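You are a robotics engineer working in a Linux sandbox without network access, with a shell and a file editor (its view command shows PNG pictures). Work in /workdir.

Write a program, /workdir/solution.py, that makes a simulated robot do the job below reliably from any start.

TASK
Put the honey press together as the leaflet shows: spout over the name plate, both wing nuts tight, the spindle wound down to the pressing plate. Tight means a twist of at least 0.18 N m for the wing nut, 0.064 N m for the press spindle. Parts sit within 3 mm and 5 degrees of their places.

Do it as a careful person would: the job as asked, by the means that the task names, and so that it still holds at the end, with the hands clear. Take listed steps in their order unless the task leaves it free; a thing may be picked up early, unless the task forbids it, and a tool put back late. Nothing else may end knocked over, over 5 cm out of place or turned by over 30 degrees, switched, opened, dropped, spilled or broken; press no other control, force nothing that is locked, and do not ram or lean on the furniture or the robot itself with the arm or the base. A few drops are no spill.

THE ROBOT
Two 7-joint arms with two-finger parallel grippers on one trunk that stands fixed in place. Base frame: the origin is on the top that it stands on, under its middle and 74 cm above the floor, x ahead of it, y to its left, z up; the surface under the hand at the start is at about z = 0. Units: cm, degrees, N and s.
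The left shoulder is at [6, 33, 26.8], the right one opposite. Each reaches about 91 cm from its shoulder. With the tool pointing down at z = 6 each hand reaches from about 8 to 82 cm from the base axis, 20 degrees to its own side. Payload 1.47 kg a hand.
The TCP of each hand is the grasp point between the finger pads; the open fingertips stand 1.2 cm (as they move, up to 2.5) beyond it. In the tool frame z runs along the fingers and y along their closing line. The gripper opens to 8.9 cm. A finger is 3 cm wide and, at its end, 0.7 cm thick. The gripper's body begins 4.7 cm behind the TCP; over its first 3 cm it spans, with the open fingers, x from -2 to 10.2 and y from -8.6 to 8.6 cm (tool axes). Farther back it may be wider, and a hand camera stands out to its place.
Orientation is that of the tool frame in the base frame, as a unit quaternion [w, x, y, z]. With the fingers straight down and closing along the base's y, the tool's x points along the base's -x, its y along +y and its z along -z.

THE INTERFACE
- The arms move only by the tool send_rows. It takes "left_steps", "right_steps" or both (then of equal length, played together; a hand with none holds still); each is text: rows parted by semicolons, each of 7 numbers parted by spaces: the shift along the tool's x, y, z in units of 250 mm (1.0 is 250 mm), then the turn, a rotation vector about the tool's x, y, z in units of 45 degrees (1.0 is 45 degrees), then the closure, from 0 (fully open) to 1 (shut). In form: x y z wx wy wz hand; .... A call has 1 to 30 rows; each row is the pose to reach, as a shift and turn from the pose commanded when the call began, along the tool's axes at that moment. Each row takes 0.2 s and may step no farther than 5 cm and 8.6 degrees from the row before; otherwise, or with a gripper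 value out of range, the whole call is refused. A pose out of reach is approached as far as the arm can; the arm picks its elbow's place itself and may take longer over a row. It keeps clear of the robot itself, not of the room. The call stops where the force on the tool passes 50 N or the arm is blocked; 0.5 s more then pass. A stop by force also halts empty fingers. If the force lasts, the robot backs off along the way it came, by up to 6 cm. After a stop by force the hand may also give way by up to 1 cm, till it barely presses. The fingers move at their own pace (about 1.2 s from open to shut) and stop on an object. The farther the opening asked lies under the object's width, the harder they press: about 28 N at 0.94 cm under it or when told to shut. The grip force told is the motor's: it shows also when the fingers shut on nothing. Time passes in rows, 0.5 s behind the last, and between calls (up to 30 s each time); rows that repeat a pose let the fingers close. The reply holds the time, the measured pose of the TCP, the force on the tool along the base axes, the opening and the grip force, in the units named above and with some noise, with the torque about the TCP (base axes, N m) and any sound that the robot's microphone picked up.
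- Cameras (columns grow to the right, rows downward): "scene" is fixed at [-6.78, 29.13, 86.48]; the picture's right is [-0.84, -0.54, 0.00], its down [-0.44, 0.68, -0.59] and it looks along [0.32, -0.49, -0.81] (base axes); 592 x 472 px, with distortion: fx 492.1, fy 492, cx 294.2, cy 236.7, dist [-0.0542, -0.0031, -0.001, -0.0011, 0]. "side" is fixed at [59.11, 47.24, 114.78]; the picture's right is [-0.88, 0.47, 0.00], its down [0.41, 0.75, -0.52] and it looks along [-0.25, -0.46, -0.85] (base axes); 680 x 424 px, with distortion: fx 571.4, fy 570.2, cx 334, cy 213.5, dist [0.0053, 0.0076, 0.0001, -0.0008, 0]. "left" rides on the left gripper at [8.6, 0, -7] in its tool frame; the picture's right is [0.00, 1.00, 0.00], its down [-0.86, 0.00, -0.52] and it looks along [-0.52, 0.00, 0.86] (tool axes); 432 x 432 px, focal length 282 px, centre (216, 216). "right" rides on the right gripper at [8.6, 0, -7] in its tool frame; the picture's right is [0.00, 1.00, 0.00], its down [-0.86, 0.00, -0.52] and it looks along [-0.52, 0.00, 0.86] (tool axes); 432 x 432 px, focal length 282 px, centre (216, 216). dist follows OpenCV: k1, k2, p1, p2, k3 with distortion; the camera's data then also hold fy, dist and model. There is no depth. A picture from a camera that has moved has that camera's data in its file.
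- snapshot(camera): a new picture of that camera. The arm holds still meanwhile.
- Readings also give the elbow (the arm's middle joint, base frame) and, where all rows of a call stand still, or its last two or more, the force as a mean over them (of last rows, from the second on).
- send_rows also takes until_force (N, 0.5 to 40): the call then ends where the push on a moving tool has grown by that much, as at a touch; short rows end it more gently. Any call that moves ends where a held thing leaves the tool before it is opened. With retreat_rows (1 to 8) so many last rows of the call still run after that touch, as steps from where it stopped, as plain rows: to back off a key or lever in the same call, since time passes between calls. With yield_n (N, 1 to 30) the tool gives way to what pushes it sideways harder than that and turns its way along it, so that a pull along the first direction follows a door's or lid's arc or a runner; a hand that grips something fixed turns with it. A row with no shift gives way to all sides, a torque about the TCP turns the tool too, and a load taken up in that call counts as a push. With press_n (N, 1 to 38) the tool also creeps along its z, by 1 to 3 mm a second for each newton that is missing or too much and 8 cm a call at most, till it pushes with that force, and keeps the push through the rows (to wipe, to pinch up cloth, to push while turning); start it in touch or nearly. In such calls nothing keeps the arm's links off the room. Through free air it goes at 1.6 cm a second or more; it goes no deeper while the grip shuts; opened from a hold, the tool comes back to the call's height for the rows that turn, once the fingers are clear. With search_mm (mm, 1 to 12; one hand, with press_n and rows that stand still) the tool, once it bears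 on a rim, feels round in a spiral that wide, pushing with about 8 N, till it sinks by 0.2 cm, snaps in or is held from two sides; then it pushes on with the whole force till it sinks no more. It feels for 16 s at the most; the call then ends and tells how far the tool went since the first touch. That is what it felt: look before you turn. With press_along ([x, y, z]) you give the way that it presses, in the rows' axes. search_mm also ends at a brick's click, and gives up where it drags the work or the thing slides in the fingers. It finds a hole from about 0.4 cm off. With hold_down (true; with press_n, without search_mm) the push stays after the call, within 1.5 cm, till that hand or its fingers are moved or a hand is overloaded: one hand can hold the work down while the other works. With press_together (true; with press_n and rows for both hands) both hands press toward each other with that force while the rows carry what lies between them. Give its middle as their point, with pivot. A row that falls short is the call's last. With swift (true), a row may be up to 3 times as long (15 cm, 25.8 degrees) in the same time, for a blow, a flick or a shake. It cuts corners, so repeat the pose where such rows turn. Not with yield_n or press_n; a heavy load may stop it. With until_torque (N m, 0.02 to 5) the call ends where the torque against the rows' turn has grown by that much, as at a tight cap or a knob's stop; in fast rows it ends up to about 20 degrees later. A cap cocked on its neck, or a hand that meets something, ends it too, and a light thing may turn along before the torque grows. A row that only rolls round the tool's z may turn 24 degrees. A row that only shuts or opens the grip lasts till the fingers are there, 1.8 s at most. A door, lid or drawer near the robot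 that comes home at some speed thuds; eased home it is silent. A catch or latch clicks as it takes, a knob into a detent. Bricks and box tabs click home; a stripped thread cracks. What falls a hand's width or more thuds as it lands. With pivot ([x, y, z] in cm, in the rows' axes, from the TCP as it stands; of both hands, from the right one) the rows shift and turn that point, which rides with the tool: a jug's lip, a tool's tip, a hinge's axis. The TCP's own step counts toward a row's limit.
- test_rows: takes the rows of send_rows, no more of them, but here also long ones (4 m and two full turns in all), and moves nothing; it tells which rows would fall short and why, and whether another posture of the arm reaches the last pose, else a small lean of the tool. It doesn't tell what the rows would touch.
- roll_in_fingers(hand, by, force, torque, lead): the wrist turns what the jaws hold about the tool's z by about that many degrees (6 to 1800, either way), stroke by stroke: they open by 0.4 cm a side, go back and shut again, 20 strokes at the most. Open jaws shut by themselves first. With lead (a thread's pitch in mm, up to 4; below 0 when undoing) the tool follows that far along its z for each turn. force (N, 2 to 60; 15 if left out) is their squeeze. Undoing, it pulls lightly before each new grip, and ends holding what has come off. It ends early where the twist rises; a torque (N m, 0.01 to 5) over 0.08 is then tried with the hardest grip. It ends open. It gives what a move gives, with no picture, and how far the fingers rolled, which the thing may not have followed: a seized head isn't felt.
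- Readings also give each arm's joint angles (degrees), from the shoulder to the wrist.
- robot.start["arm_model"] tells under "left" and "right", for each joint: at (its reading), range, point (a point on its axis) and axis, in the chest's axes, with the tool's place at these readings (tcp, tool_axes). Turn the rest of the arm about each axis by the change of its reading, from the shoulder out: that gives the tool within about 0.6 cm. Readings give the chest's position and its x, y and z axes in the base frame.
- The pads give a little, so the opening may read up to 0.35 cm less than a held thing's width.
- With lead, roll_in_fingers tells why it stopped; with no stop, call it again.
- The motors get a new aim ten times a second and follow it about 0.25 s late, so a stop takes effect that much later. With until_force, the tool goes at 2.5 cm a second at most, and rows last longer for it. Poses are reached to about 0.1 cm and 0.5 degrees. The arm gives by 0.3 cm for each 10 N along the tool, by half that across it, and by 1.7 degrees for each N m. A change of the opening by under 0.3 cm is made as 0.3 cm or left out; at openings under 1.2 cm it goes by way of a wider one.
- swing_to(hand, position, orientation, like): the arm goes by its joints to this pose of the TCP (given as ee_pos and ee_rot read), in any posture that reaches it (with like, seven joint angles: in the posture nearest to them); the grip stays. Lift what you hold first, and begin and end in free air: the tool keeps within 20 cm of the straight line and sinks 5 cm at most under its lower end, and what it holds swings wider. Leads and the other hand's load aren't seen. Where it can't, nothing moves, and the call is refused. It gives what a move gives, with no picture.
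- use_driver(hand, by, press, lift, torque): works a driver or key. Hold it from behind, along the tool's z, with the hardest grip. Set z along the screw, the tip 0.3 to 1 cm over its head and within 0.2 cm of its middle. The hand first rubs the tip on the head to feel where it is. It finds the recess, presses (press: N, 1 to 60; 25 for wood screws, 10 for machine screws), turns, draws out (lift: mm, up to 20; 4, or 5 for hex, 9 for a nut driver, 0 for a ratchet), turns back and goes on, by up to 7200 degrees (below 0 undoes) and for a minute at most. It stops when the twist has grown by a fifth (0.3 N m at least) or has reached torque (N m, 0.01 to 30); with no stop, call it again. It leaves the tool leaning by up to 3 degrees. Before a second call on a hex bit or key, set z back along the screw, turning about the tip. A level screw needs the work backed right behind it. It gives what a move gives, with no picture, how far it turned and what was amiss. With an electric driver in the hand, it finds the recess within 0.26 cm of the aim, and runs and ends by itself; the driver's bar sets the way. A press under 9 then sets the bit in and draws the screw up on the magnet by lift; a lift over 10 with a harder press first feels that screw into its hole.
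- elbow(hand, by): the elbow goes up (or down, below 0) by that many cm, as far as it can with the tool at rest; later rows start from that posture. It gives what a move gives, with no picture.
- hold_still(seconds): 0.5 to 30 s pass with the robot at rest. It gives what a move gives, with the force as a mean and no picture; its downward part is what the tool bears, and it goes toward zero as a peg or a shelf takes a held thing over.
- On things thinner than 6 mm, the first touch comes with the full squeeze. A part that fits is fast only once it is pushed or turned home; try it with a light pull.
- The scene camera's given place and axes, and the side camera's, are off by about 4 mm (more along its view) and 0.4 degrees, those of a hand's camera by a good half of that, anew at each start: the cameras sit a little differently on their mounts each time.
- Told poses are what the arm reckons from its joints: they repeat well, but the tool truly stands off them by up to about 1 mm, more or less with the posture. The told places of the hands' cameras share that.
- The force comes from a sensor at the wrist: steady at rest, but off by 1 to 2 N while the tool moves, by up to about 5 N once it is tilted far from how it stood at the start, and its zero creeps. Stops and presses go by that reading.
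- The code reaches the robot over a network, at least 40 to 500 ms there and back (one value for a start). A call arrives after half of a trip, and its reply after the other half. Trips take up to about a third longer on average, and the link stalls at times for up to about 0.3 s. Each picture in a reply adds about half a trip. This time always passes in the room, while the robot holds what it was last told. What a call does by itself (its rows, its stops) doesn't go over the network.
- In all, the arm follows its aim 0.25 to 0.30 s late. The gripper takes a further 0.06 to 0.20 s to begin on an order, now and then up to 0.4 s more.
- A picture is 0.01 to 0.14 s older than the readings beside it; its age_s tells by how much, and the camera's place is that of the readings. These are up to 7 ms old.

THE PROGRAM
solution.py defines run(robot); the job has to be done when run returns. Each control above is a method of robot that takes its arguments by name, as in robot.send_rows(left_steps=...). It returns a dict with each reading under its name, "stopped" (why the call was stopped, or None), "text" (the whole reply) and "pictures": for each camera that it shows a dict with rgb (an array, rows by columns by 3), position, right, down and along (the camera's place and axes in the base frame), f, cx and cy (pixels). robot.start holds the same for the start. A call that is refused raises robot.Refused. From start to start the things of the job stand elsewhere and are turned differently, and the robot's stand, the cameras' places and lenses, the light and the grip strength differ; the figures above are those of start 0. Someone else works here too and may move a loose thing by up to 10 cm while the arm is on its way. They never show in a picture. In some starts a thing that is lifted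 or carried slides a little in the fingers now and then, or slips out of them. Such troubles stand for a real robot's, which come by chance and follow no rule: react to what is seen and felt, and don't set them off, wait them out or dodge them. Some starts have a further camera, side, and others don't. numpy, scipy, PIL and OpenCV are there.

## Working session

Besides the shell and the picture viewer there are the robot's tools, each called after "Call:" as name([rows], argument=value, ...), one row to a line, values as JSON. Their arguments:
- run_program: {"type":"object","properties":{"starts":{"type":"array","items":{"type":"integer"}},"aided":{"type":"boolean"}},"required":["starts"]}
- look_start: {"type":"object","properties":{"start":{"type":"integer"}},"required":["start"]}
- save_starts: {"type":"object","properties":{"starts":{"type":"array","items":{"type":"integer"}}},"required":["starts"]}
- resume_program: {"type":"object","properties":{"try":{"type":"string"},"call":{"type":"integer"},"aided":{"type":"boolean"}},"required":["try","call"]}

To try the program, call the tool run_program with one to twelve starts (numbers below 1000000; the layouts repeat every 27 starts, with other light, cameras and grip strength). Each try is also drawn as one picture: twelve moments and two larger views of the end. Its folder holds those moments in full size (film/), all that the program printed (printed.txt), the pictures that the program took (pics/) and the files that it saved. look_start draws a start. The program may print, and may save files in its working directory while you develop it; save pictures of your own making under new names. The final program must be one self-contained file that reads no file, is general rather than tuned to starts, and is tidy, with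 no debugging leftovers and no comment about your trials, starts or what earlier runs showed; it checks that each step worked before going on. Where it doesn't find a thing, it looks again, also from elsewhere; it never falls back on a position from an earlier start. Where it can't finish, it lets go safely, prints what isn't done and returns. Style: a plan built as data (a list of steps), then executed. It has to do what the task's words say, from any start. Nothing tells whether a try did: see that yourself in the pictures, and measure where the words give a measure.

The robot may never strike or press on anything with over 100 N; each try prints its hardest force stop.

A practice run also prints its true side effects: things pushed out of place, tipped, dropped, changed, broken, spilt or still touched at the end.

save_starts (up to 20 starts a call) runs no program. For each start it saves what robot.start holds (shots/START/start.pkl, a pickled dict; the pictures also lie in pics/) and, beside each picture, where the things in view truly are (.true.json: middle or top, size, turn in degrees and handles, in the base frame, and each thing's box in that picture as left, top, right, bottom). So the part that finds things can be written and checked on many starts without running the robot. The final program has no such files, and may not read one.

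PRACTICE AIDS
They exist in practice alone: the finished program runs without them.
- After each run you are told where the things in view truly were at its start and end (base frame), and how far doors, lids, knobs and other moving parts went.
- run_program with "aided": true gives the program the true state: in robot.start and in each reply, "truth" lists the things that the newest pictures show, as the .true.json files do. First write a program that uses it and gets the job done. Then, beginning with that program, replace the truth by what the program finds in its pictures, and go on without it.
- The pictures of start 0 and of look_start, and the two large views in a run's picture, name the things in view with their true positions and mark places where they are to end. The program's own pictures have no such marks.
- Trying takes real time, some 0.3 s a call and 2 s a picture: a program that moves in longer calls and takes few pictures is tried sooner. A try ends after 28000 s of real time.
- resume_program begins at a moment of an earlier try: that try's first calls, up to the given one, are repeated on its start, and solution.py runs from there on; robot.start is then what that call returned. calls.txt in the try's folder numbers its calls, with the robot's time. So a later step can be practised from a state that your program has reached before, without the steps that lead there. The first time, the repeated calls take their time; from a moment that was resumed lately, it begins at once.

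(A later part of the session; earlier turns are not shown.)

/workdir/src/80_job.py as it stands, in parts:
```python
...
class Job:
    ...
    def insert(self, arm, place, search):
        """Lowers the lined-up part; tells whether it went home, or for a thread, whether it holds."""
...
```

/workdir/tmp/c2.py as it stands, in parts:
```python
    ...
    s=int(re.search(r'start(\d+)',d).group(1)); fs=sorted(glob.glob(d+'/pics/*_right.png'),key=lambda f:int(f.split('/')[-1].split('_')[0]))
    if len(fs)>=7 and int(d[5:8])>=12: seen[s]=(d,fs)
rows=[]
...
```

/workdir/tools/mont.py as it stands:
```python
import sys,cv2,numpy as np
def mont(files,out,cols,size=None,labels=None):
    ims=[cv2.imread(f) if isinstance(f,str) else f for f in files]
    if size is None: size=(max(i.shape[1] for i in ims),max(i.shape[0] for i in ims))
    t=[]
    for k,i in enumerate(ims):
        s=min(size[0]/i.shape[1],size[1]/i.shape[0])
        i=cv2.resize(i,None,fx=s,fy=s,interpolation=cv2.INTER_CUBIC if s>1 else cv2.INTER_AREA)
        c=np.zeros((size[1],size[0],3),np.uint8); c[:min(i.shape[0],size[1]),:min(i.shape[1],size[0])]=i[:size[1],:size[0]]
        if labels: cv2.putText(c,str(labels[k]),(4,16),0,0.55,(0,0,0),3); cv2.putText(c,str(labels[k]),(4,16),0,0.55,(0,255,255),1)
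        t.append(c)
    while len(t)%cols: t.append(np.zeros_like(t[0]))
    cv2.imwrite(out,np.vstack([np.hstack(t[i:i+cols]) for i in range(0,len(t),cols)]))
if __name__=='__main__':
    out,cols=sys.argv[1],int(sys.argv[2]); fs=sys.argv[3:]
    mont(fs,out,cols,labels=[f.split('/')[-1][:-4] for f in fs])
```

View /workdir/runs/034_start280/film.png

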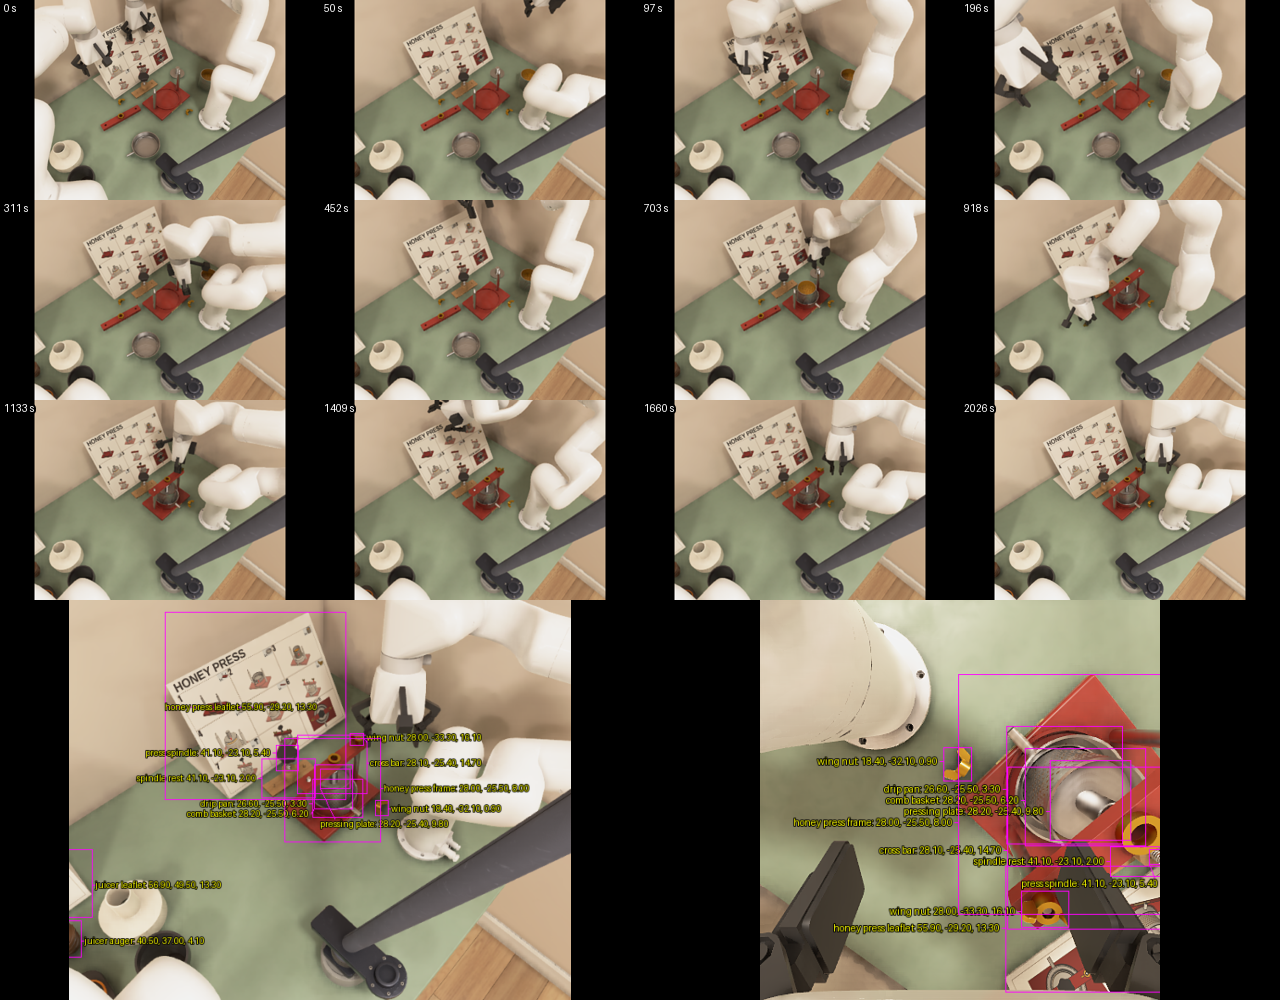

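```bash
cd /workdir && sed -i "s/if len(fs)>=7 and/if len(fs)>=7 and glob.glob(d+'\/pics\/000_left.png') and/" tmp/c2.py && python3 tmp/c2.py; ls runs/034_start280/pics | grep png | sort -n | tr '\n' ' ' | cut -c1-1500
```

```text
 217 start a-0.23 b-0.10 G149 f0.46 | survey a-0.21(0.05) b-0.06(0.02) a+b -0.28 G179(19) | left a-0.09 b-0.16 a+b -0.25 G139 f0.48
  12 start a-0.07 b-0.20 G107 f0.34 | survey a-0.08(0.01) b-0.17(0.02) a+b -0.25 G156(21) | left a-0.07 b-0.15 a+b -0.22 G135 f0.44
 232 start a-0.10 b-0.17 G143 f0.34 | survey a-0.08(0.05) b-0.14(0.02) a+b -0.22 G170(16) | left a-0.05 b-0.17 a+b -0.22 G177 f0.49
  38 start a-0.06 b-0.18 G136 f0.31 | survey a-0.06(0.05) b-0.15(0.02) a+b -0.21 G171(22) | left a-0.06 b-0.10 a+b -0.16 G184 f0.57
  70 start a-0.06 b-0.19 G163 f0.42 | survey a-0.06(0.00) b-0.15(0.03) a+b -0.21 G182(12) | left a-0.05 b-0.12 a+b -0.17 G172 f0.57
  21 start a-0.06 b-0.19 G138 f0.46 | survey a-0.05(0.00) b-0.18(0.01) a+b -0.24 G177(12) | left a-0.03 b-0.19 a+b -0.21 G150 f0.54
 117 start a-0.05 b-0.18 G158 f0.39 | survey a-0.05(0.00) b-0.15(0.01) a+b -0.20 G193(12) | left a-0.03 b-0.19 a+b -0.21 G175 f0.49
  31 start a0.12 b-0.21 G131 f0.35 | survey a-0.05(0.00) b-0.19(0.02) a+b -0.24 G151(20) | left a-0.07 b-0.17 a+b -0.25 G179 f0.52
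 280 start a0.03 b-0.07 G225 f0.67 | survey a-0.05(0.00) b-0.18(0.01) a+b -0.23 G191(18) | left a-0.01 b-0.23 a+b -0.23 G164 f0.62
  22 start a-0.02 b-0.22 G115 f0.46 | survey a-0.05(0.00) b-0.19(0.01) a+b -0.23 G167( 7) | left a-0.02 b-0.20 a+b -0.21 G162 f0.59
  23 start a-0.04 b-0.18 G133 f0.35 | survey a-0.05(0.00) b-0.14(0.01) a+b -0.19 G177(18) | left a-0.08 b-0.11 a+b -0.19 G153 f0.47
  24 start a-0.05 b-0.21 G160 f0.47 | survey a-0.05(0.00) b-0.20(0.01) a+b -0.24 G170(16) | left a-0.03 b-0.22 a+b -0.25 G177 f0.56
 113 start a-0.05 b-0.18 G140 f0.32 | survey a-0.05(0.00) b-0.16(0.02) a+b -0.21 G171(12) | left a-0.01 b-0.20 a+b -0.22 G170 f0.55
  41 start a-0.06 b-0.20 G150 f0.44 | survey a-0.04(0.00) b-0.19(0.01) a+b -0.23 G194(16) | left a-0.04 b-0.18 a+b -0.22 G225 f0.61
   8 start a-0.08 b-0.19 G156 f0.47 | survey a-0.04(0.05) b-0.17(0.03) a+b -0.22 G167(25) | left a-0.06 b-0.19 a+b -0.24 G217 f0.52
  35 start a-0.04 b-0.19 G137 f0.55 | survey a-0.04(0.01) b-0.19(0.01) a+b -0.23 G156( 8) | left a-0.01 b-0.21 a+b -0.22 G166 f0.55
   0 start a-0.04 b-0.16 G180 f0.39 | survey a-0.04(0.01) b-0.14(0.02) a+b -0.17 G197(21) | left a-0.33 b0.01 a+b -0.31 G184 f0.56
  51 start a-0.03 b-0.23 G140 f0.48 | survey a-0.04(0.01) b-0.20(0.02) a+b -0.24 G162(18) | left a-0.10 b-0.18 a+b -0.27 G179 f0.58
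 283 start a-0.04 b-0.22 G135 f0.44 | survey a-0.04(0.01) b-0.21(0.01) a+b -0.24 G173(17) | left a-0.04 b-0.18 a+b -0.22 G157 f0.62
  16 start a-0.03 b-0.18 G166 f0.43 | survey a-0.04(0.00) b-0.15(0.02) a+b -0.19 G180(18) | left a0.01 b-0.18 a+b -0.18 G213 f0.59
  15 start a-0.00 b-0.21 G149 f0.53 | survey a-0.04(0.00) b-0.16(0.01) a+b -0.19 G176(14) | left a0.00 b-0.17 a+b -0.17 G152 f0.53
  13 start a-0.02 b-0.25 G128 f0.44 | survey a-0.03(0.00) b-0.22(0.01) a+b -0.25 G183(11) | left a-0.05 b-0.22 a+b -0.26 G167 f0.62
 224 start a-0.04 b-0.23 G143 f0.46 | survey a-0.03(0.00) b-0.22(0.01) a+b -0.25 G157(17) | left a-0.06 b-0.21 a+b -0.26 G172 f0.53
   7 start a-0.01 b-0.23 G137 f0.48 | survey a-0.03(0.00) b-0.18(0.02) a+b -0.22 G187(19) | left a0.08 b-0.24 a+b -0.16 G173 f0.51
   1 start a-0.05 b-0.20 G147 f0.42 | survey a-0.03(0.04) b-0.18(0.02) a+b -0.21 G174(16) | left a0.01 b-0.22 a+b -0.21 G144 f0.54
 275 start a-0.04 b-0.25 G147 f0.48 | survey a-0.03(0.00) b-0.24(0.01) a+b -0.27 G174( 8) | left a-0.07 b-0.23 a+b -0.30 G161 f0.53
   3 start a-0.01 b-0.28 G141 f0.54 | survey a-0.03(0.01) b-0.23(0.03) a+b -0.26 G187(23) | left a-0.10 b-0.17 a+b -0.28 G183 f0.44
 218 start a-0.02 b-0.25 G126 f0.44 | survey a-0.03(0.01) b-0.24(0.01) a+b -0.27 G157(13) | left a-0.03 b-0.21 a+b -0.24 G148 f0.47
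   6 start a-0.03 b-0.22 G177 f0.40 | survey a-0.03(0.00) b-0.19(0.02) a+b -0.22 G184(11) | left a-0.01 b-0.23 a+b -0.24 G167 f0.46
  37 start a0.09 b-0.14 G177 f0.73 | survey a-0.03(0.01) b-0.23(0.01) a+b -0.26 G158(17) | left a-0.07 b-0.17 a+b -0.24 G173 f0.59
  39 start a-0.02 b-0.21 G115 f0.32 | survey a-0.03(0.01) b-0.18(0.01) a+b -0.21 G156(22) | left a-0.04 b-0.21 a+b -0.25 G157 f0.49
 279 start a-0.00 b-0.27 G148 f0.48 | survey a-0.03(0.00) b-0.23(0.02) a+b -0.25 G178(11) | left a-0.02 b-0.19 a+b -0.21 G218 f0.54
  11 start a-0.04 b-0.23 G164 f0.38 | survey a-0.03(0.04) b-0.20(0.03) a+b -0.22 G188(17) | left a-0.01 b-0.22 a+b -0.23 G171 f0.52
  66 start a-0.01 b-0.25 G104 f0.32 | survey a-0.02(0.00) b-0.22(0.01) a+b -0.25 G166(13) | left a-0.00 b-0.26 a+b -0.26 G147 f0.48
 130 start a-0.01 b-0.25 G135 f0.41 | survey a-0.02(0.00) b-0.22(0.01) a+b -0.24 G189(13) | left a-0.02 b-0.20 a+b -0.22 G197 f0.67
 112 start a-0.01 b-0.23 G137 f0.36 | survey a-0.02(0.00) b-0.19(0.02) a+b -0.21 G202(15) | left a-0.08 b-0.17 a+b -0.25 G148 f0.38
  30 start a-0.01 b-0.24 G130 f0.51 | survey a-0.02(0.01) b-0.21(0.02) a+b -0.23 G158(17) | left a-0.01 b-0.22 a+b -0.23 G141 f0.46
  19 start a-0.03 b-0.20 G146 f0.36 | survey a-0.02(0.00) b-0.23(0.03) a+b -0.25 G165(10) | left a-0.05 b-0.16 a+b -0.21 G193 f0.58
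  17 start a0.00 b-0.25 G136 f0.52 | survey a-0.02(0.00) b-0.22(0.01) a+b -0.24 G179(12) | left a-0.03 b-0.23 a+b -0.25 G174 f0.54
  28 start a-0.04 b-0.23 G169 f0.41 | survey a-0.02(0.04) b-0.21(0.03) a+b -0.23 G161(18) | left a-0.05 b-0.22 a+b -0.26 G174 f0.44
 276 start a-0.02 b-0.22 G157 f0.35 | survey a-0.02(0.00) b-0.21(0.02) a+b -0.23 G162( 9) | left a-0.06 b-0.20 a+b -0.26 G151 f0.41
 216 start a-0.04 b-0.22 G169 f0.39 | survey a-0.02(0.04) b-0.20(0.03) a+b -0.22 G171( 8) | left a-0.02 b-0.20 a+b -0.22 G195 f0.52
  47 start a0.13 b-0.23 G175 f0.34 | survey a-0.02(0.01) b-0.23(0.02) a+b -0.25 G180(17) | left a-0.05 b-0.21 a+b -0.26 G182 f0.53
 241 start a0.01 b-0.22 G131 f0.40 | survey a-0.02(0.00) b-0.17(0.01) a+b -0.18 G185(11) | left a-0.07 b-0.18 a+b -0.24 G196 f0.71
 122 start a-0.01 b-0.24 G125 f0.23 | survey a-0.02(0.00) b-0.21(0.01) a+b -0.23 G183(15) | left a-0.00 b-0.22 a+b -0.23 G162 f0.61
   2 start a-0.03 b-0.22 G174 f0.37 | survey a-0.02(0.04) b-0.19(0.03) a+b -0.21 G180(19) | left a-0.05 b-0.20 a+b -0.26 G158 f0.50
  14 start a-0.00 b-0.20 G115 f0.19 | survey a-0.02(0.01) b-0.18(0.02) a+b -0.20 G162(15) | left a-0.02 b-0.18 a+b -0.20 G182 f0.58
  29 start a-0.01 b-0.18 G184 f0.44 | survey a-0.02(0.00) b-0.18(0.02) a+b -0.19 G179(11) | left a-0.03 b-0.20 a+b -0.22 G164 f0.47
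  18 start a-0.02 b-0.21 G125 f0.44 | survey a-0.02(0.00) b-0.19(0.01) a+b -0.20 G162(10) | left a-0.01 b-0.20 a+b -0.21 G184 f0.57
  32 start a-0.00 b-0.25 G137 f0.44 | survey a-0.01(0.00) b-0.21(0.02) a+b -0.22 G174(16) | left a-0.03 b-0.20 a+b -0.23 G187 f0.56
 127 start a0.01 b-0.25 G147 f0.46 | survey a-0.01(0.00) b-0.21(0.01) a+b -0.22 G184(13) | left a-0.03 b-0.21 a+b -0.23 G176 f0.60
   4 start a-0.03 b-0.23 G173 f0.37 | survey a-0.01(0.04) b-0.21(0.03) a+b -0.22 G168(13) | left a-0.02 b-0.22 a+b -0.24 G144 f0.40
 228 start a0.02 b-0.27 G123 f0.35 | survey a-0.01(0.00) b-0.23(0.01) a+b -0.25 G153(14) | left a-0.01 b-0.24 a+b -0.25 G144 f0.53
  44 start a0.02 b-0.21 G156 f0.53 | survey a-0.01(0.00) b-0.17(0.01) a+b -0.18 G192(13) | left a-0.01 b-0.18 a+b -0.19 G166 f0.50
 282 start a0.03 b-0.24 G144 f0.47 | survey a-0.01(0.01) b-0.18(0.02) a+b -0.19 G225(13) | left a0.02 b-0.21 a+b -0.20 G140 f0.39
 126 start a-0.02 b-0.23 G141 f0.47 | survey a-0.01(0.01) b-0.23(0.01) a+b -0.24 G158( 8) | left a-0.04 b-0.22 a+b -0.26 G171 f0.57
 121 start a-0.01 b-0.24 G139 f0.22 | survey a-0.01(0.00) b-0.22(0.02) a+b -0.23 G195(17) | left a-0.02 b-0.23 a+b -0.24 G158 f0.56
  52 start a-0.01 b-0.23 G155 f0.41 | survey a-0.01(0.01) b-0.23(0.02) a+b -0.24 G169(12) | left a-0.02 b-0.22 a+b -0.24 G166 f0.66
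 111 start a-0.01 b-0.25 G156 f0.38 | survey a-0.01(0.00) b-0.23(0.02) a+b -0.24 G166(13) | left a-0.06 b-0.15 a+b -0.20 G160 f0.49
   9 start a0.01 b-0.25 G126 f0.40 | survey a-0.01(0.00) b-0.21(0.02) a+b -0.22 G158(14) | left a-0.01 b-0.21 a+b -0.22 G153 f0.54
  56 start a-0.01 b-0.24 G180 f0.42 | survey a-0.01(0.04) b-0.20(0.03) a+b -0.20 G202(12) | left a0.01 b-0.24 a+b -0.24 G144 f0.49
 237 start a0.00 b-0.22 G168 f0.48 | survey a-0.00(0.01) b-0.20(0.02) a+b -0.21 G166(18) | left a-0.01 b-0.18 a+b -0.19 G170 f0.52
 291 start a-0.01 b-0.23 G148 f0.48 | survey a-0.00(0.01) b-0.22(0.01) a+b -0.22 G157(16) | left a-0.06 b-0.15 a+b -0.21 G151 f0.55
 284 start a-0.01 b-0.23 G141 f0.20 | survey a-0.00(0.00) b-0.22(0.01) a+b -0.22 G191(10) | left a-0.07 b-0.19 a+b -0.26 G186 f0.65
  25 start a0.03 b-0.25 G126 f0.38 | survey a-0.00(0.00) b-0.20(0.01) a+b -0.20 G185( 6) | left a0.02 b-0.23 a+b -0.21 G192 f0.67
 274 start a-0.00 b-0.21 G166 f0.28 | survey a-0.00(0.00) b-0.19(0.02) a+b -0.19 G180(19) | left a-0.03 b-0.20 a+b -0.22 G163 f0.52
 114 start a0.01 b-0.27 G144 f0.44 | survey a0.00(0.00) b-0.24(0.01) a+b -0.24 G167( 8) | left a0.01 b-0.25 a+b -0.24 G148 f0.43
  34 start a0.01 b-0.25 G119 f0.39 | survey a0.00(0.01) b-0.24(0.02) a+b -0.23 G140(19) | left a-0.04 b-0.22 a+b -0.26 G159 f0.49
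  20 start a0.02 b-0.23 G129 f0.45 | survey a0.00(0.01) b-0.20(0.01) a+b -0.20 G176(14) | left a-0.02 b-0.22 a+b -0.24 G168 f0.49
  36 start a0.01 b-0.23 G134 f0.34 | survey a0.01(0.00) b-0.20(0.02) a+b -0.19 G164(16) | left a-0.03 b-0.22 a+b -0.25 G163 f0.53
  60 start a0.00 b-0.21 G175 f0.37 | survey a0.01(0.00) b-0.18(0.02) a+b -0.18 G180( 5) | left a-0.05 b-0.14 a+b -0.19 G162 f0.54
  54 start a0.01 b-0.24 G192 f0.41 | survey a0.01(0.00) b-0.21(0.02) a+b -0.20 G199(12) | left a-0.01 b-0.19 a+b -0.20 G183 f0.55
 227 start a0.00 b-0.26 G138 f0.45 | survey a0.01(0.04) b-0.22(0.03) a+b -0.21 G160(15) | left a-0.02 b-0.21 a+b -0.23 G156 f0.53
 236 start a-0.00 b-0.25 G134 f0.36 | survey a0.01(0.04) b-0.23(0.02) a+b -0.21 G160(14) | left a-0.02 b-0.22 a+b -0.24 G170 f0.52
 115 start a0.04 b-0.27 G135 f0.51 | survey a0.02(0.01) b-0.22(0.02) a+b -0.21 G170(15) | left a-0.03 b-0.19 a+b -0.22 G166 f0.51
 231 start a0.04 b-0.25 G125 f0.34 | survey a0.02(0.01) b-0.21(0.02) a+b -0.19 G170(16) | left a-0.02 b-0.22 a+b -0.24 G134 f0.47
 233 start a0.05 b-0.27 G108 f0.46 | survey a0.02(0.01) b-0.24(0.02) a+b -0.22 G155(11) | left a-0.00 b-0.24 a+b -0.24 G178 f0.58
  27 start a0.03 b-0.27 G204 f0.50 | survey a0.03(0.00) b-0.24(0.02) a+b -0.21 G221(16) | left a-0.02 b-0.22 a+b -0.25 G173 f0.56
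 277 start a0.05 b-0.28 G128 f0.51 | survey a0.03(0.01) b-0.23(0.02) a+b -0.20 G176(18) | left a-0.06 b-0.21 a+b -0.26 G175 f0.53
  26 start a0.04 b-0.15 G191 f0.39 | survey a0.04(0.00) b-0.15(0.01) a+b -0.11 G194(16) | left a-0.02 b-0.19 a+b -0.20 G156 f0.60
  10 start a0.04 b-0.24 G113 f0.14 | survey a0.04(0.00) b-0.23(0.01) a+b -0.19 G155( 9) | left a0.01 b-0.21 a+b -0.20 G183 f0.62
   5 start a0.05 b-0.28 G144 f0.47 | survey a0.05(0.01) b-0.25(0.03) a+b -0.20 G169(13) | left a-0.06 b-0.19 a+b -0.25 G172 f0.57
 118 start a0.05 b-0.29 G113 f0.15 | survey a0.05(0.00) b-0.28(0.01) a+b -0.23 G152( 9) | left a-0.09 b-0.21 a+b -0.30 G164 f0.63
 270 start a0.07 b-0.30 G149 f0.32 | survey a0.07(0.00) b-0.28(0.02) a+b -0.21 G162( 5) | left a-0.03 b-0.22 a+b -0.24 G186 f0.58
 273 start a0.34 b-0.43 G135 f0.50 | survey a0.33(0.01) b-0.40(0.02) a+b -0.07 G141(12) | left a-0.01 b-0.20 a+b -0.21 G187 f0.48
000_left.png 000_right.png 000_scene.png 000_side.png 014_right.png 021_right.png 027_right.png 033_right.png 039_right.png 045_right.png 051_right.png 057_right.png 063_right.png 069_right.png 075_right.png 081_right.png 089_right.png 096_right.png 103_right.png 111_right.png 115_right.png 126_right.png 132_right.png 137_right.png 143_right.png 148_right.png 154_right.png 160_right.png 167_right.png 178_right.png 183_right.png 189_right.png 194_right.png 199_right.png 205_right.png 211_right.png 219_right.png 230_right.png 237_right.png 242_right.png 247_right.png 253_right.png 258_right.png 264_right.png 271_right.png 279_right.png 290_right.png 295_right.png 300_right.png 305_right.png 310_right.png 316_right.png 321_right.png 327_right.png 334_right.png 340_right.png 346_right.png 350_right.png 358_right.png 362_right.png 368_right.png 377_right.png 383_right.png 389_right.png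 397_right.png 403_right.png 406_right.png 416_right.png 420_right.png 424_right.png 434_right.png 440_right.png 445_right.png 451_right.png 457_right.png 461_right.png 469_right.png 473_right.png 477_right.png 487_right.png 493_right.png 499_right.png 505_right.png 511_right.png 515_right.png 525_right.png 529_right.png 533_right.png 542_right.png 548_right.png 553_right.png 559_right.png 565_right.png 568_right.png 585_right.png 592_right.png 598_right.png 602_right.png 610_right.png 614_right.png 620_right.png 634_right.png 640_right.png 646_right.png 649_right.png 781_right.png 787_right.png 792_
```

```bash
cd /workdir && cat > tmp/c3.py <<'E'
import cv2,numpy as np
im=cv2.imread('runs/034_start273/pics/044_right.png')[...,::-1].astype(float)
def at(x,y,n): 
    p=im[y-3:y+4,x-3:x+4].reshape(-1,3).mean(0); l=np.log(p+8); print(n,p.round(),'a %.2f b %.2f s %.2f'%(l[0]-l[1],l[2]-l[1],l[0]+l[2]-2*l[1]))
for n,x,y in [('table',200,200),('table',250,120),('table sheen',110,270),('table shadow',240,215),('wall',400,50),('wall',380,150),('wall',400,200),('wall',340,120),('wall',420,280),('arm',260,380),('arm',290,300),('leaflet',20,60),('plate',190,35),('red',80,190),('finger',80,300),('floor',180,400)]: at(x,y,n)
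im=cv2.imread('runs/034_start273/pics/010_right.png')[...,::-1].astype(float)
print()
for n,x,y in [('table',200,120),('table',380,80),('table',160,300),('wall',50,50),('wall',90,20),('wall',50,200),('backwall',180,400),('leaflet',300,400),('plate',175,255),('red',300,160),('finger',80,300),('wood',290,243),('comb',305,68),('knob',332,262)]: at(x,y,n)
im=cv2.imread('runs/034_start291/pics/010_right.png')[...,::-1].astype(float) if cv2.imread('runs/034_start291/pics/010_right.png') is not None else None
E
python3 tmp/c3.py 2>&1 | grep -v WARN; cd runs/034_start280/pics; python3 ../../../tools/mont.py /workdir/tmp/m.png 5 089_right.png 096_right.png 103_right.png 111_right.png 115_right.png 167_right.png 178_right.png 183_right.png 189_right.png 230_right.png 237_right.png 242_right.png 279_right.png 290_right.png 295_right.png; sed -n 100,128p ../calls.txt | tr '\n' ';'
```

```text
table [202. 144.  97.] a 0.32 b -0.37 s -0.04
table [188. 134.  87.] a 0.32 b -0.41 s -0.09
table sheen [231. 165. 117.] a 0.32 b -0.32 s -0.00
table shadow [139.  92.  55.] a 0.38 b -0.47 s -0.09
wall [255. 184. 137.] a 0.31 b -0.28 s 0.03
wall [240. 143.  92.] a 0.49 b -0.41 s 0.08
wall [243. 148.  98.] a 0.48 b -0.39 s 0.09
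wall [248. 153. 102.] a 0.47 b -0.38 s 0.09
wall [236. 141.  93.] a 0.49 b -0.39 s 0.10
arm [242. 155. 111.] a 0.43 b -0.32 s 0.11
arm [219. 136.  94.] a 0.45 b -0.35 s 0.10
leaflet [255. 186. 147.] a 0.30 b -0.22 s 0.08
plate [218. 132.  90.] a 0.48 b -0.36 s 0.12
red [233.  78.  53.] a 1.02 b -0.35 s 0.68
finger [64. 34. 21.] a 0.53 b -0.40 s 0.13
floor [254. 179. 135.] a 0.34 b -0.27 s 0.07

table [179. 124.  77.] a 0.35 b -0.44 s -0.09
table [234. 168. 117.] a 0.32 b -0.34 s -0.02
table [164. 114.  71.] a 0.34 b -0.43 s -0.09
wall [254. 163. 116.] a 0.43 b -0.32 s 0.11
wall [234. 147. 103.] a 0.45 b -0.34 s 0.11
wall [255. 173. 123.] a 0.38 b -0.32 s 0.06
backwall [234. 146. 102.] a 0.45 b -0.34 s 0.12
leaflet [255. 189. 151.] a 0.29 b -0.21 s 0.08
plate [229. 140.  96.] a 0.47 b -0.35 s 0.13
red [235.  74.  49.] a 1.08 b -0.37 s 0.71
finger [83. 45. 29.] a 0.53 b -0.37 s 0.16
wood [223. 120.  63.] a 0.59 b -0.59 s 0.01
comb [223. 111.  50.] a 0.66 b -0.72 s -0.06
knob [116.  69.  48.] a 0.48 b -0.31 s 0.17
100 188.3 s swing_to;101 190.6 s swing_to;102 191.5 s send_rows;103 192.4 s send_rows;104 193.5 s hold_still;105 193.7 s snapshot;106 196.0 s swing_to;107 196.8 s send_rows;108 197.7 s send_rows;109 198.8 s hold_still;110 199.0 s snapshot;111 202.2 s send_rows;112 203.1 s send_rows;113 203.9 s send_rows;114 205.1 s hold_still;115 205.2 s snapshot;116 208.4 s send_rows;117 209.3 s send_rows;118 210.2 s send_rows;119 211.3 s hold_still;120 211.4 s snapshot;121 214.1 s send_rows;122 214.9 s send_rows;123 215.8 s send_rows;124 216.9 s hold_still;125 217.1 s snapshot;126 219.3 s swing_to;127 220.2 s send_rows;128 221.1 s send_rows;
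```

View /workdir/tmp/m.png

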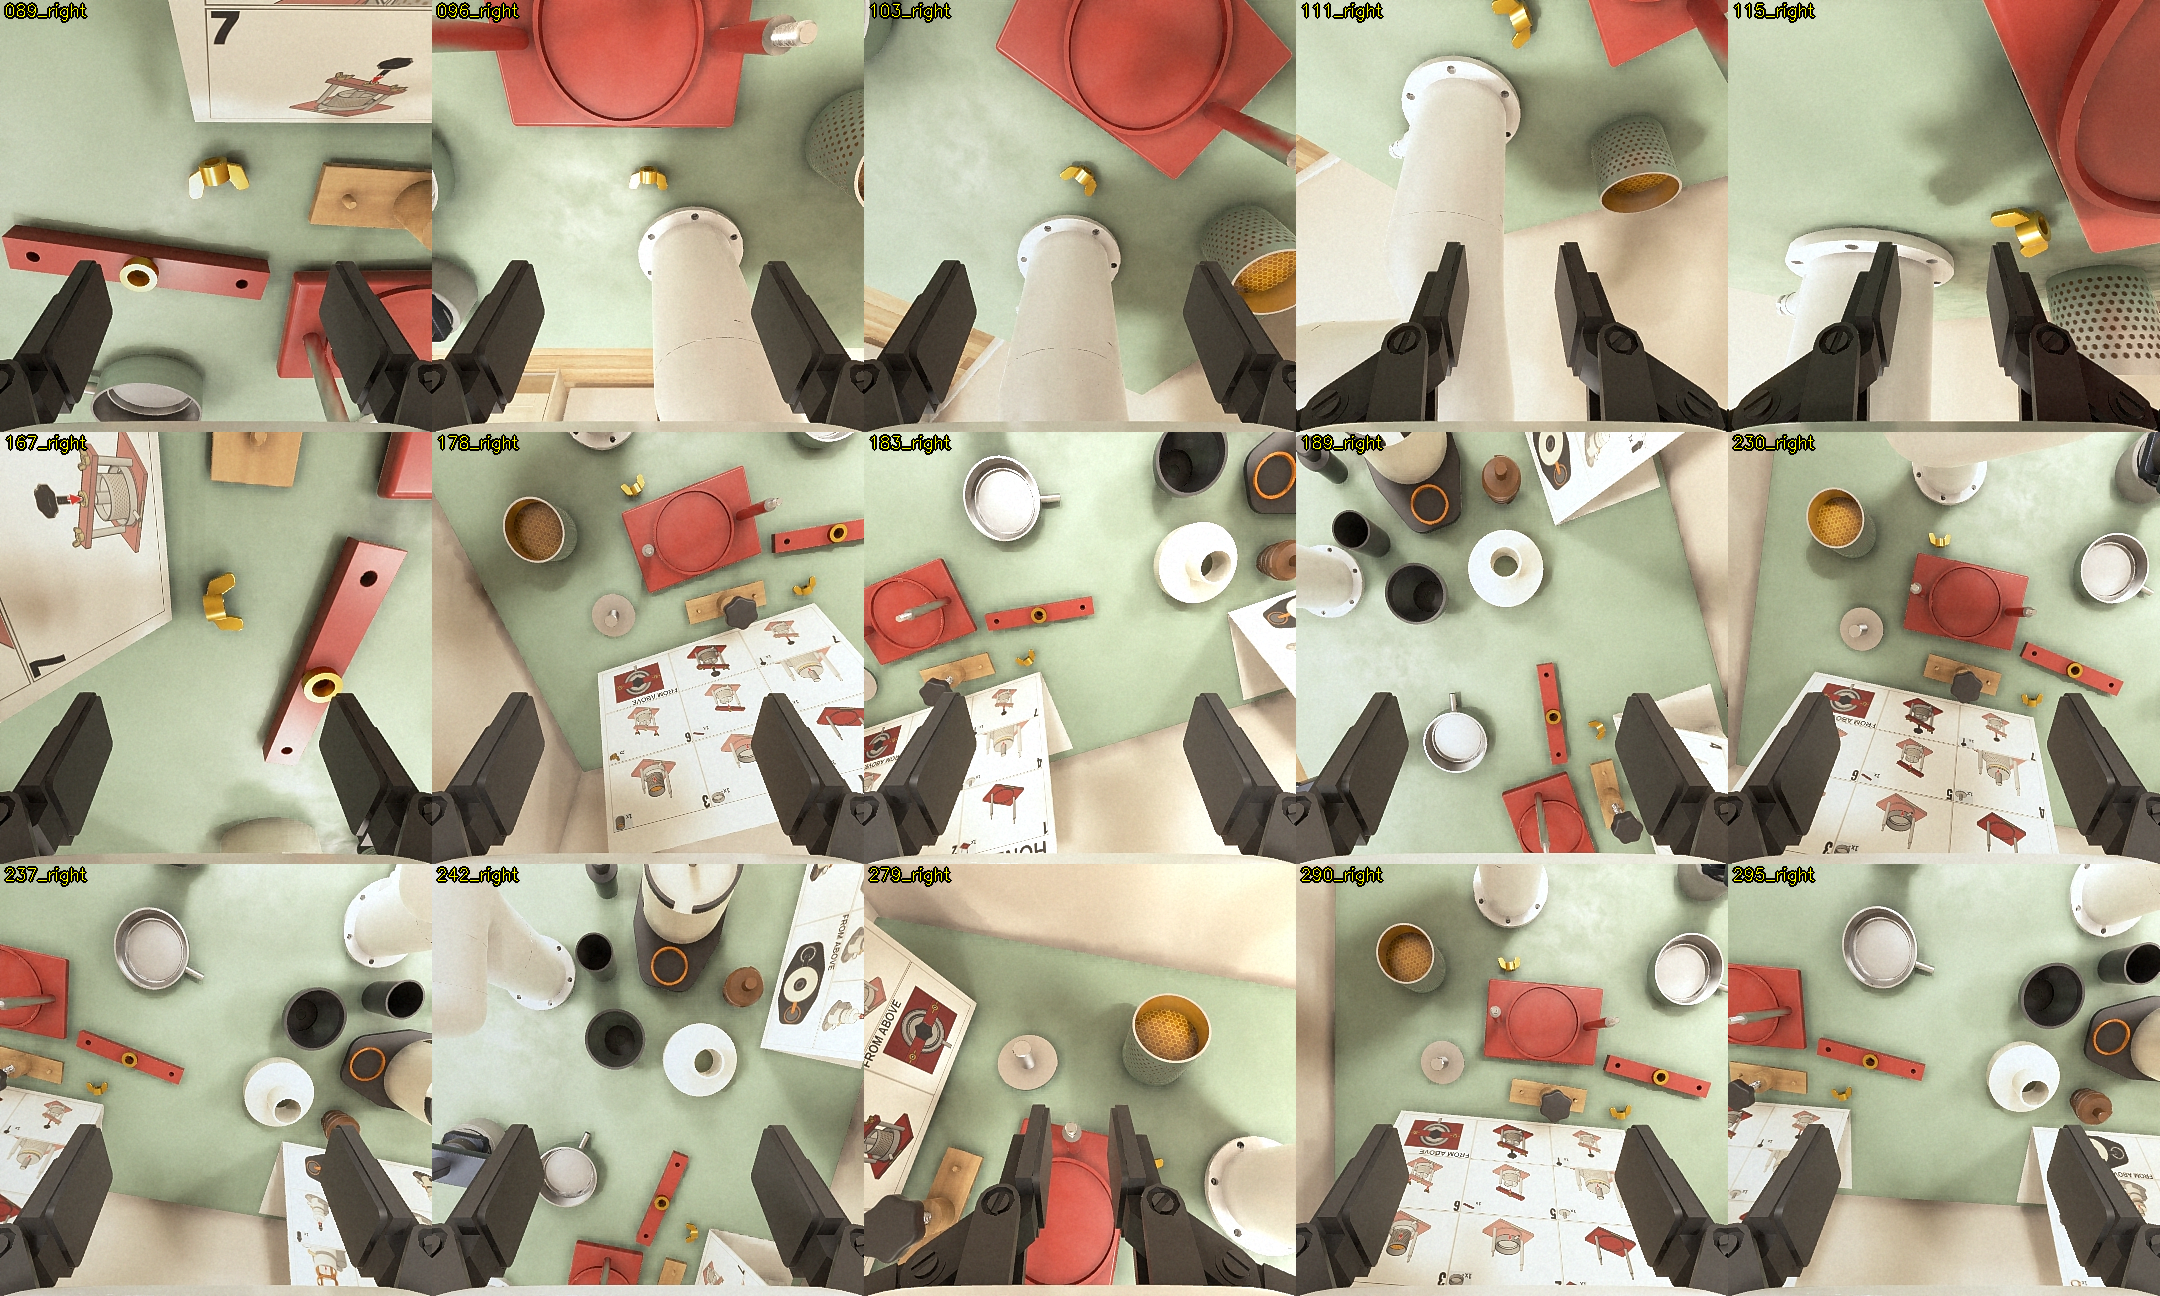

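```bash
cd /workdir/runs/034_start280/pics; python3 - <<'E'
import sys,glob; sys.path.insert(0,'/workdir/tools')
from mont import mont
fs=[f for f in sorted(glob.glob('*_right.png'),key=lambda f:int(f.split('_')[0])) if 150<int(f.split('_')[0])<345]
keep=[f for f in fs if int(f.split('_')[0]) in (154,160,167,205,211,219,258,264,271,279,316,321,327,334,340)]
mont(keep,'/workdir/tmp/m.png',5,size=(340,340),labels=keep)
E
```

```text
(no output)
```

View /workdir/tmp/m.png

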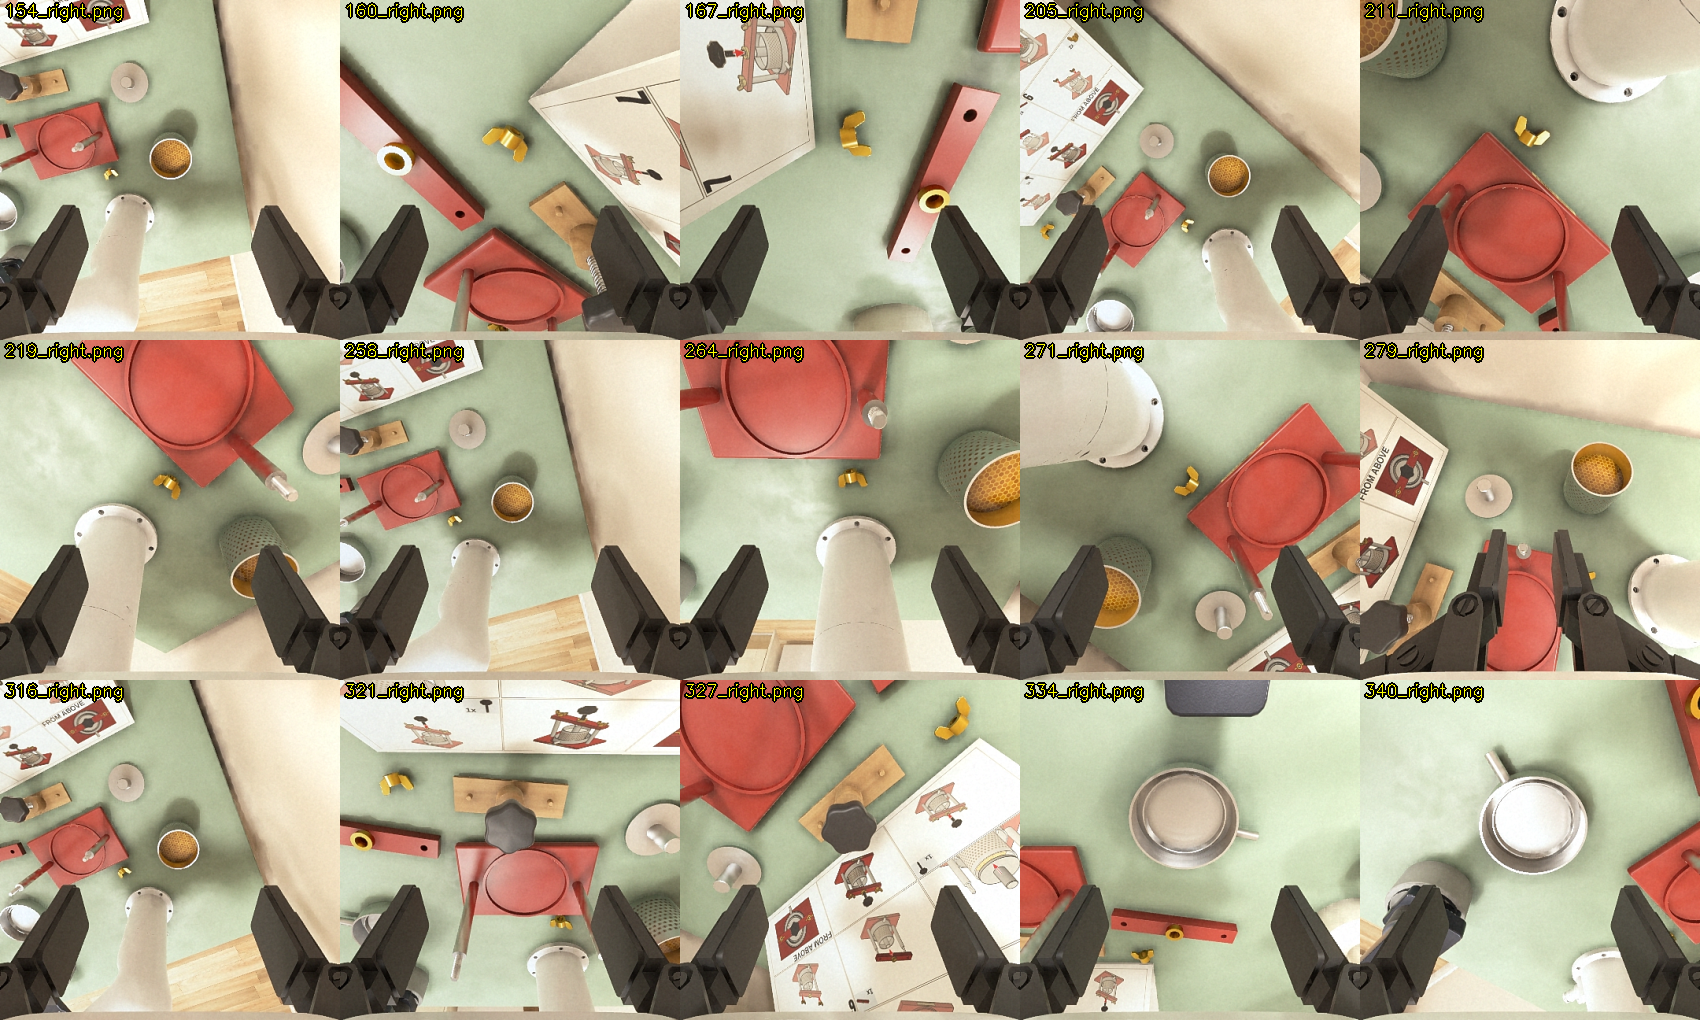

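```bash
cd /workdir && sed -n 86,152p src/40_vision.py; cat tools/replay.py | head -60; du -sh runs; df -h . | tail -1
```

```text
    def crossings(self, pixels, normals, reach):
        """The four clearest edges on each normal: how far off they lie, and how clear they are (0 to 1)."""
        steps = np.arange(-reach - 2, reach + 2.01, 0.5)
        line = pixels[:, None] + normals[:, None] * steps[:, None]
        aside = (normals[:, ::-1] * [1, -1])[:, None]
        profile = sum(pick_up(self.contrast, line + k * aside) for k in (-2, -1, 0, 1, 2)) / 5
        strength = np.linalg.norm(profile[:, 2:] - profile[:, :-2], axis=2)
        before, here, after = strength[:, :-2], strength[:, 1:-1], strength[:, 2:]
        offsets = steps[2:-2] + np.clip(0.25 * (before - after) / np.minimum(before - 2 * here + after, -1e-6), -0.5, 0.5)
        above = np.where((here >= before) & (here > after), np.maximum(here - self.grain, 0), 0)
        best = np.argsort(-above, 1)[:, :4]
        above = np.take_along_axis(above, best, 1)
        return np.take_along_axis(offsets, best, 1), above / (above + 0.015 + 0.25 * above[:, :1])


@dataclass
class Fit:
    values: np.ndarray
    support: float      # how well the model's visible edges lie on edges of the pictures, 0 to 0.8
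    count: int
    pose: np.ndarray = None
    score: float = 1.0  # how well the colours match, where they were looked at


def fit_edges(sights, leeway, reaches):
    """Finds the values that lay models on the edges of pictures.

    A sight is (view, solids, place, others): place(values) is the solids' pose in the camera's
    frame, and others may hide them. leeway tells how far from zero each value is likely to be.
    """
    leeway = np.array(leeway, float)
    values = np.zeros(len(leeway))
    for reach in reaches:
        found = []
        for view, solids, place, others in sights:
            points, pixels, normals = view.outline(solids, place(values), others)
            if len(points) > 3:
                moved = [view.pixels(apply(place(values + step), points)) - pixels for step in np.diag(leeway) * 1e-3]
                found.append((np.sum(np.array(moved) * normals, 2).T * 1e3, *view.crossings(pixels, normals, reach)))
        if not found:
            return Fit(values, 0.0, 0)
        slope, offsets, clearness = map(np.concatenate, zip(*found))
        step = np.zeros(len(leeway))
        for scale in np.geomspace(reach * 0.6, max(0.6, reach * 0.2), 12):
            misses = offsets - (slope @ step)[:, None]
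            belief = clearness * np.exp(-0.5 * (misses / scale) ** 2)
            weight = belief / (belief.sum(1, keepdims=True) + 0.25) / (2 * scale) ** 2
            matrix = slope.T @ (slope * weight.sum(1)[:, None]) + np.eye(len(leeway))
            step += 1.6 ** (scale > 1) * np.linalg.solve(matrix, slope.T @ np.sum(weight * misses, 1) - values / leeway - step)
        values = values + step * leeway
    support = np.mean(np.max(clearness * np.exp(-(misses / 1.2) ** 2), 1))
    return Fit(values, support, len(slope))


def fit_pose(views, solids, guess, leeway, reaches=(8, 4, 2), others=(), held=False):
    """Refines a pose, given in the base frame or, if held, in the tool's.

    leeway has six values: shifts and turns along the guess's own axes.
    """
    def sight(view):
        start = inverse(view.camera) @ (view.tool @ guess if held else guess)
        return view, solids, lambda values: start @ nudge(values), others

    fit = fit_edges([sight(view) for view in views], np.maximum(leeway, 1e-4), reaches)
    fit.pose = guess @ nudge(fit.values)
    return fit

# replays the surveys / inspects of traced runs with the present src
exec(open('/workdir/tools/dv.py').read())
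import types,time
def groups(run,tag):
    fs=sorted(glob.glob(f'/workdir/runs/{run}/s*.pkl')); G=[]; last=None
    for f in fs:
        t=os.path.basename(f)[6:-4]; n=int(os.path.basename(f)[1:5])
        if t==tag or (tag=='survey' and t=='calibrate' and last in('survey','calibrate') and G):
            if last in (tag,'calibrate') and G and len(G[-1])<(2 if tag=='inspect' else 10 if t=='calibrate' else 6) and (t==last or t=='calibrate'): G[-1].append(n)
            elif t==tag: G.append([n])
        last=t
    return G
def scout_at(run,ns):
    V=[views(run,'s%04d*'%n)[0] for n in ns]
    later=sorted(f for f in glob.glob(f'/workdir/runs/{run}/s*.pkl') if int(os.path.basename(f)[1:5])>ns[-1])
    e=V[-1].d['extra']; e2=pickle.load(open(later[0],'rb'))['extra'] if later else e
    for v in V: v.arm.mount=e2['mount'] if not np.any(e['mount']) else v.d['extra']['mount']
    bench=Bench(); bench.corner=e2['corner']; bench.poses.update(e['poses']); bench.clutter=[tube(r,(0,h),at=shift(*c)) for c,r,h in e.get('tubes',[])]
    arms=[types.SimpleNamespace(chain=types.SimpleNamespace(shoulder=np.array([6,y,26.8])),held=None) for y in(-33,33)]
    s=Scout(types.SimpleNamespace(bench=bench,arms=arms)); s.mounted=set(e['mounted'])
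    return s,V,e,e2
def fmt(T): return '%s h%.0f l%.0f'%(T[:3,3].round(1),heading(T@turn('y',-90)) if lean(T)>45 else heading(T),lean(T))
def survey(run,ns):
    s,V,e,e2=scout_at(run,ns); s.poses['frame']=e2['poses']['frame']; s.find_loose(V); return s,V,e2
9.8G	runs
/dev/vda        252G   12G   70G  14% /
```

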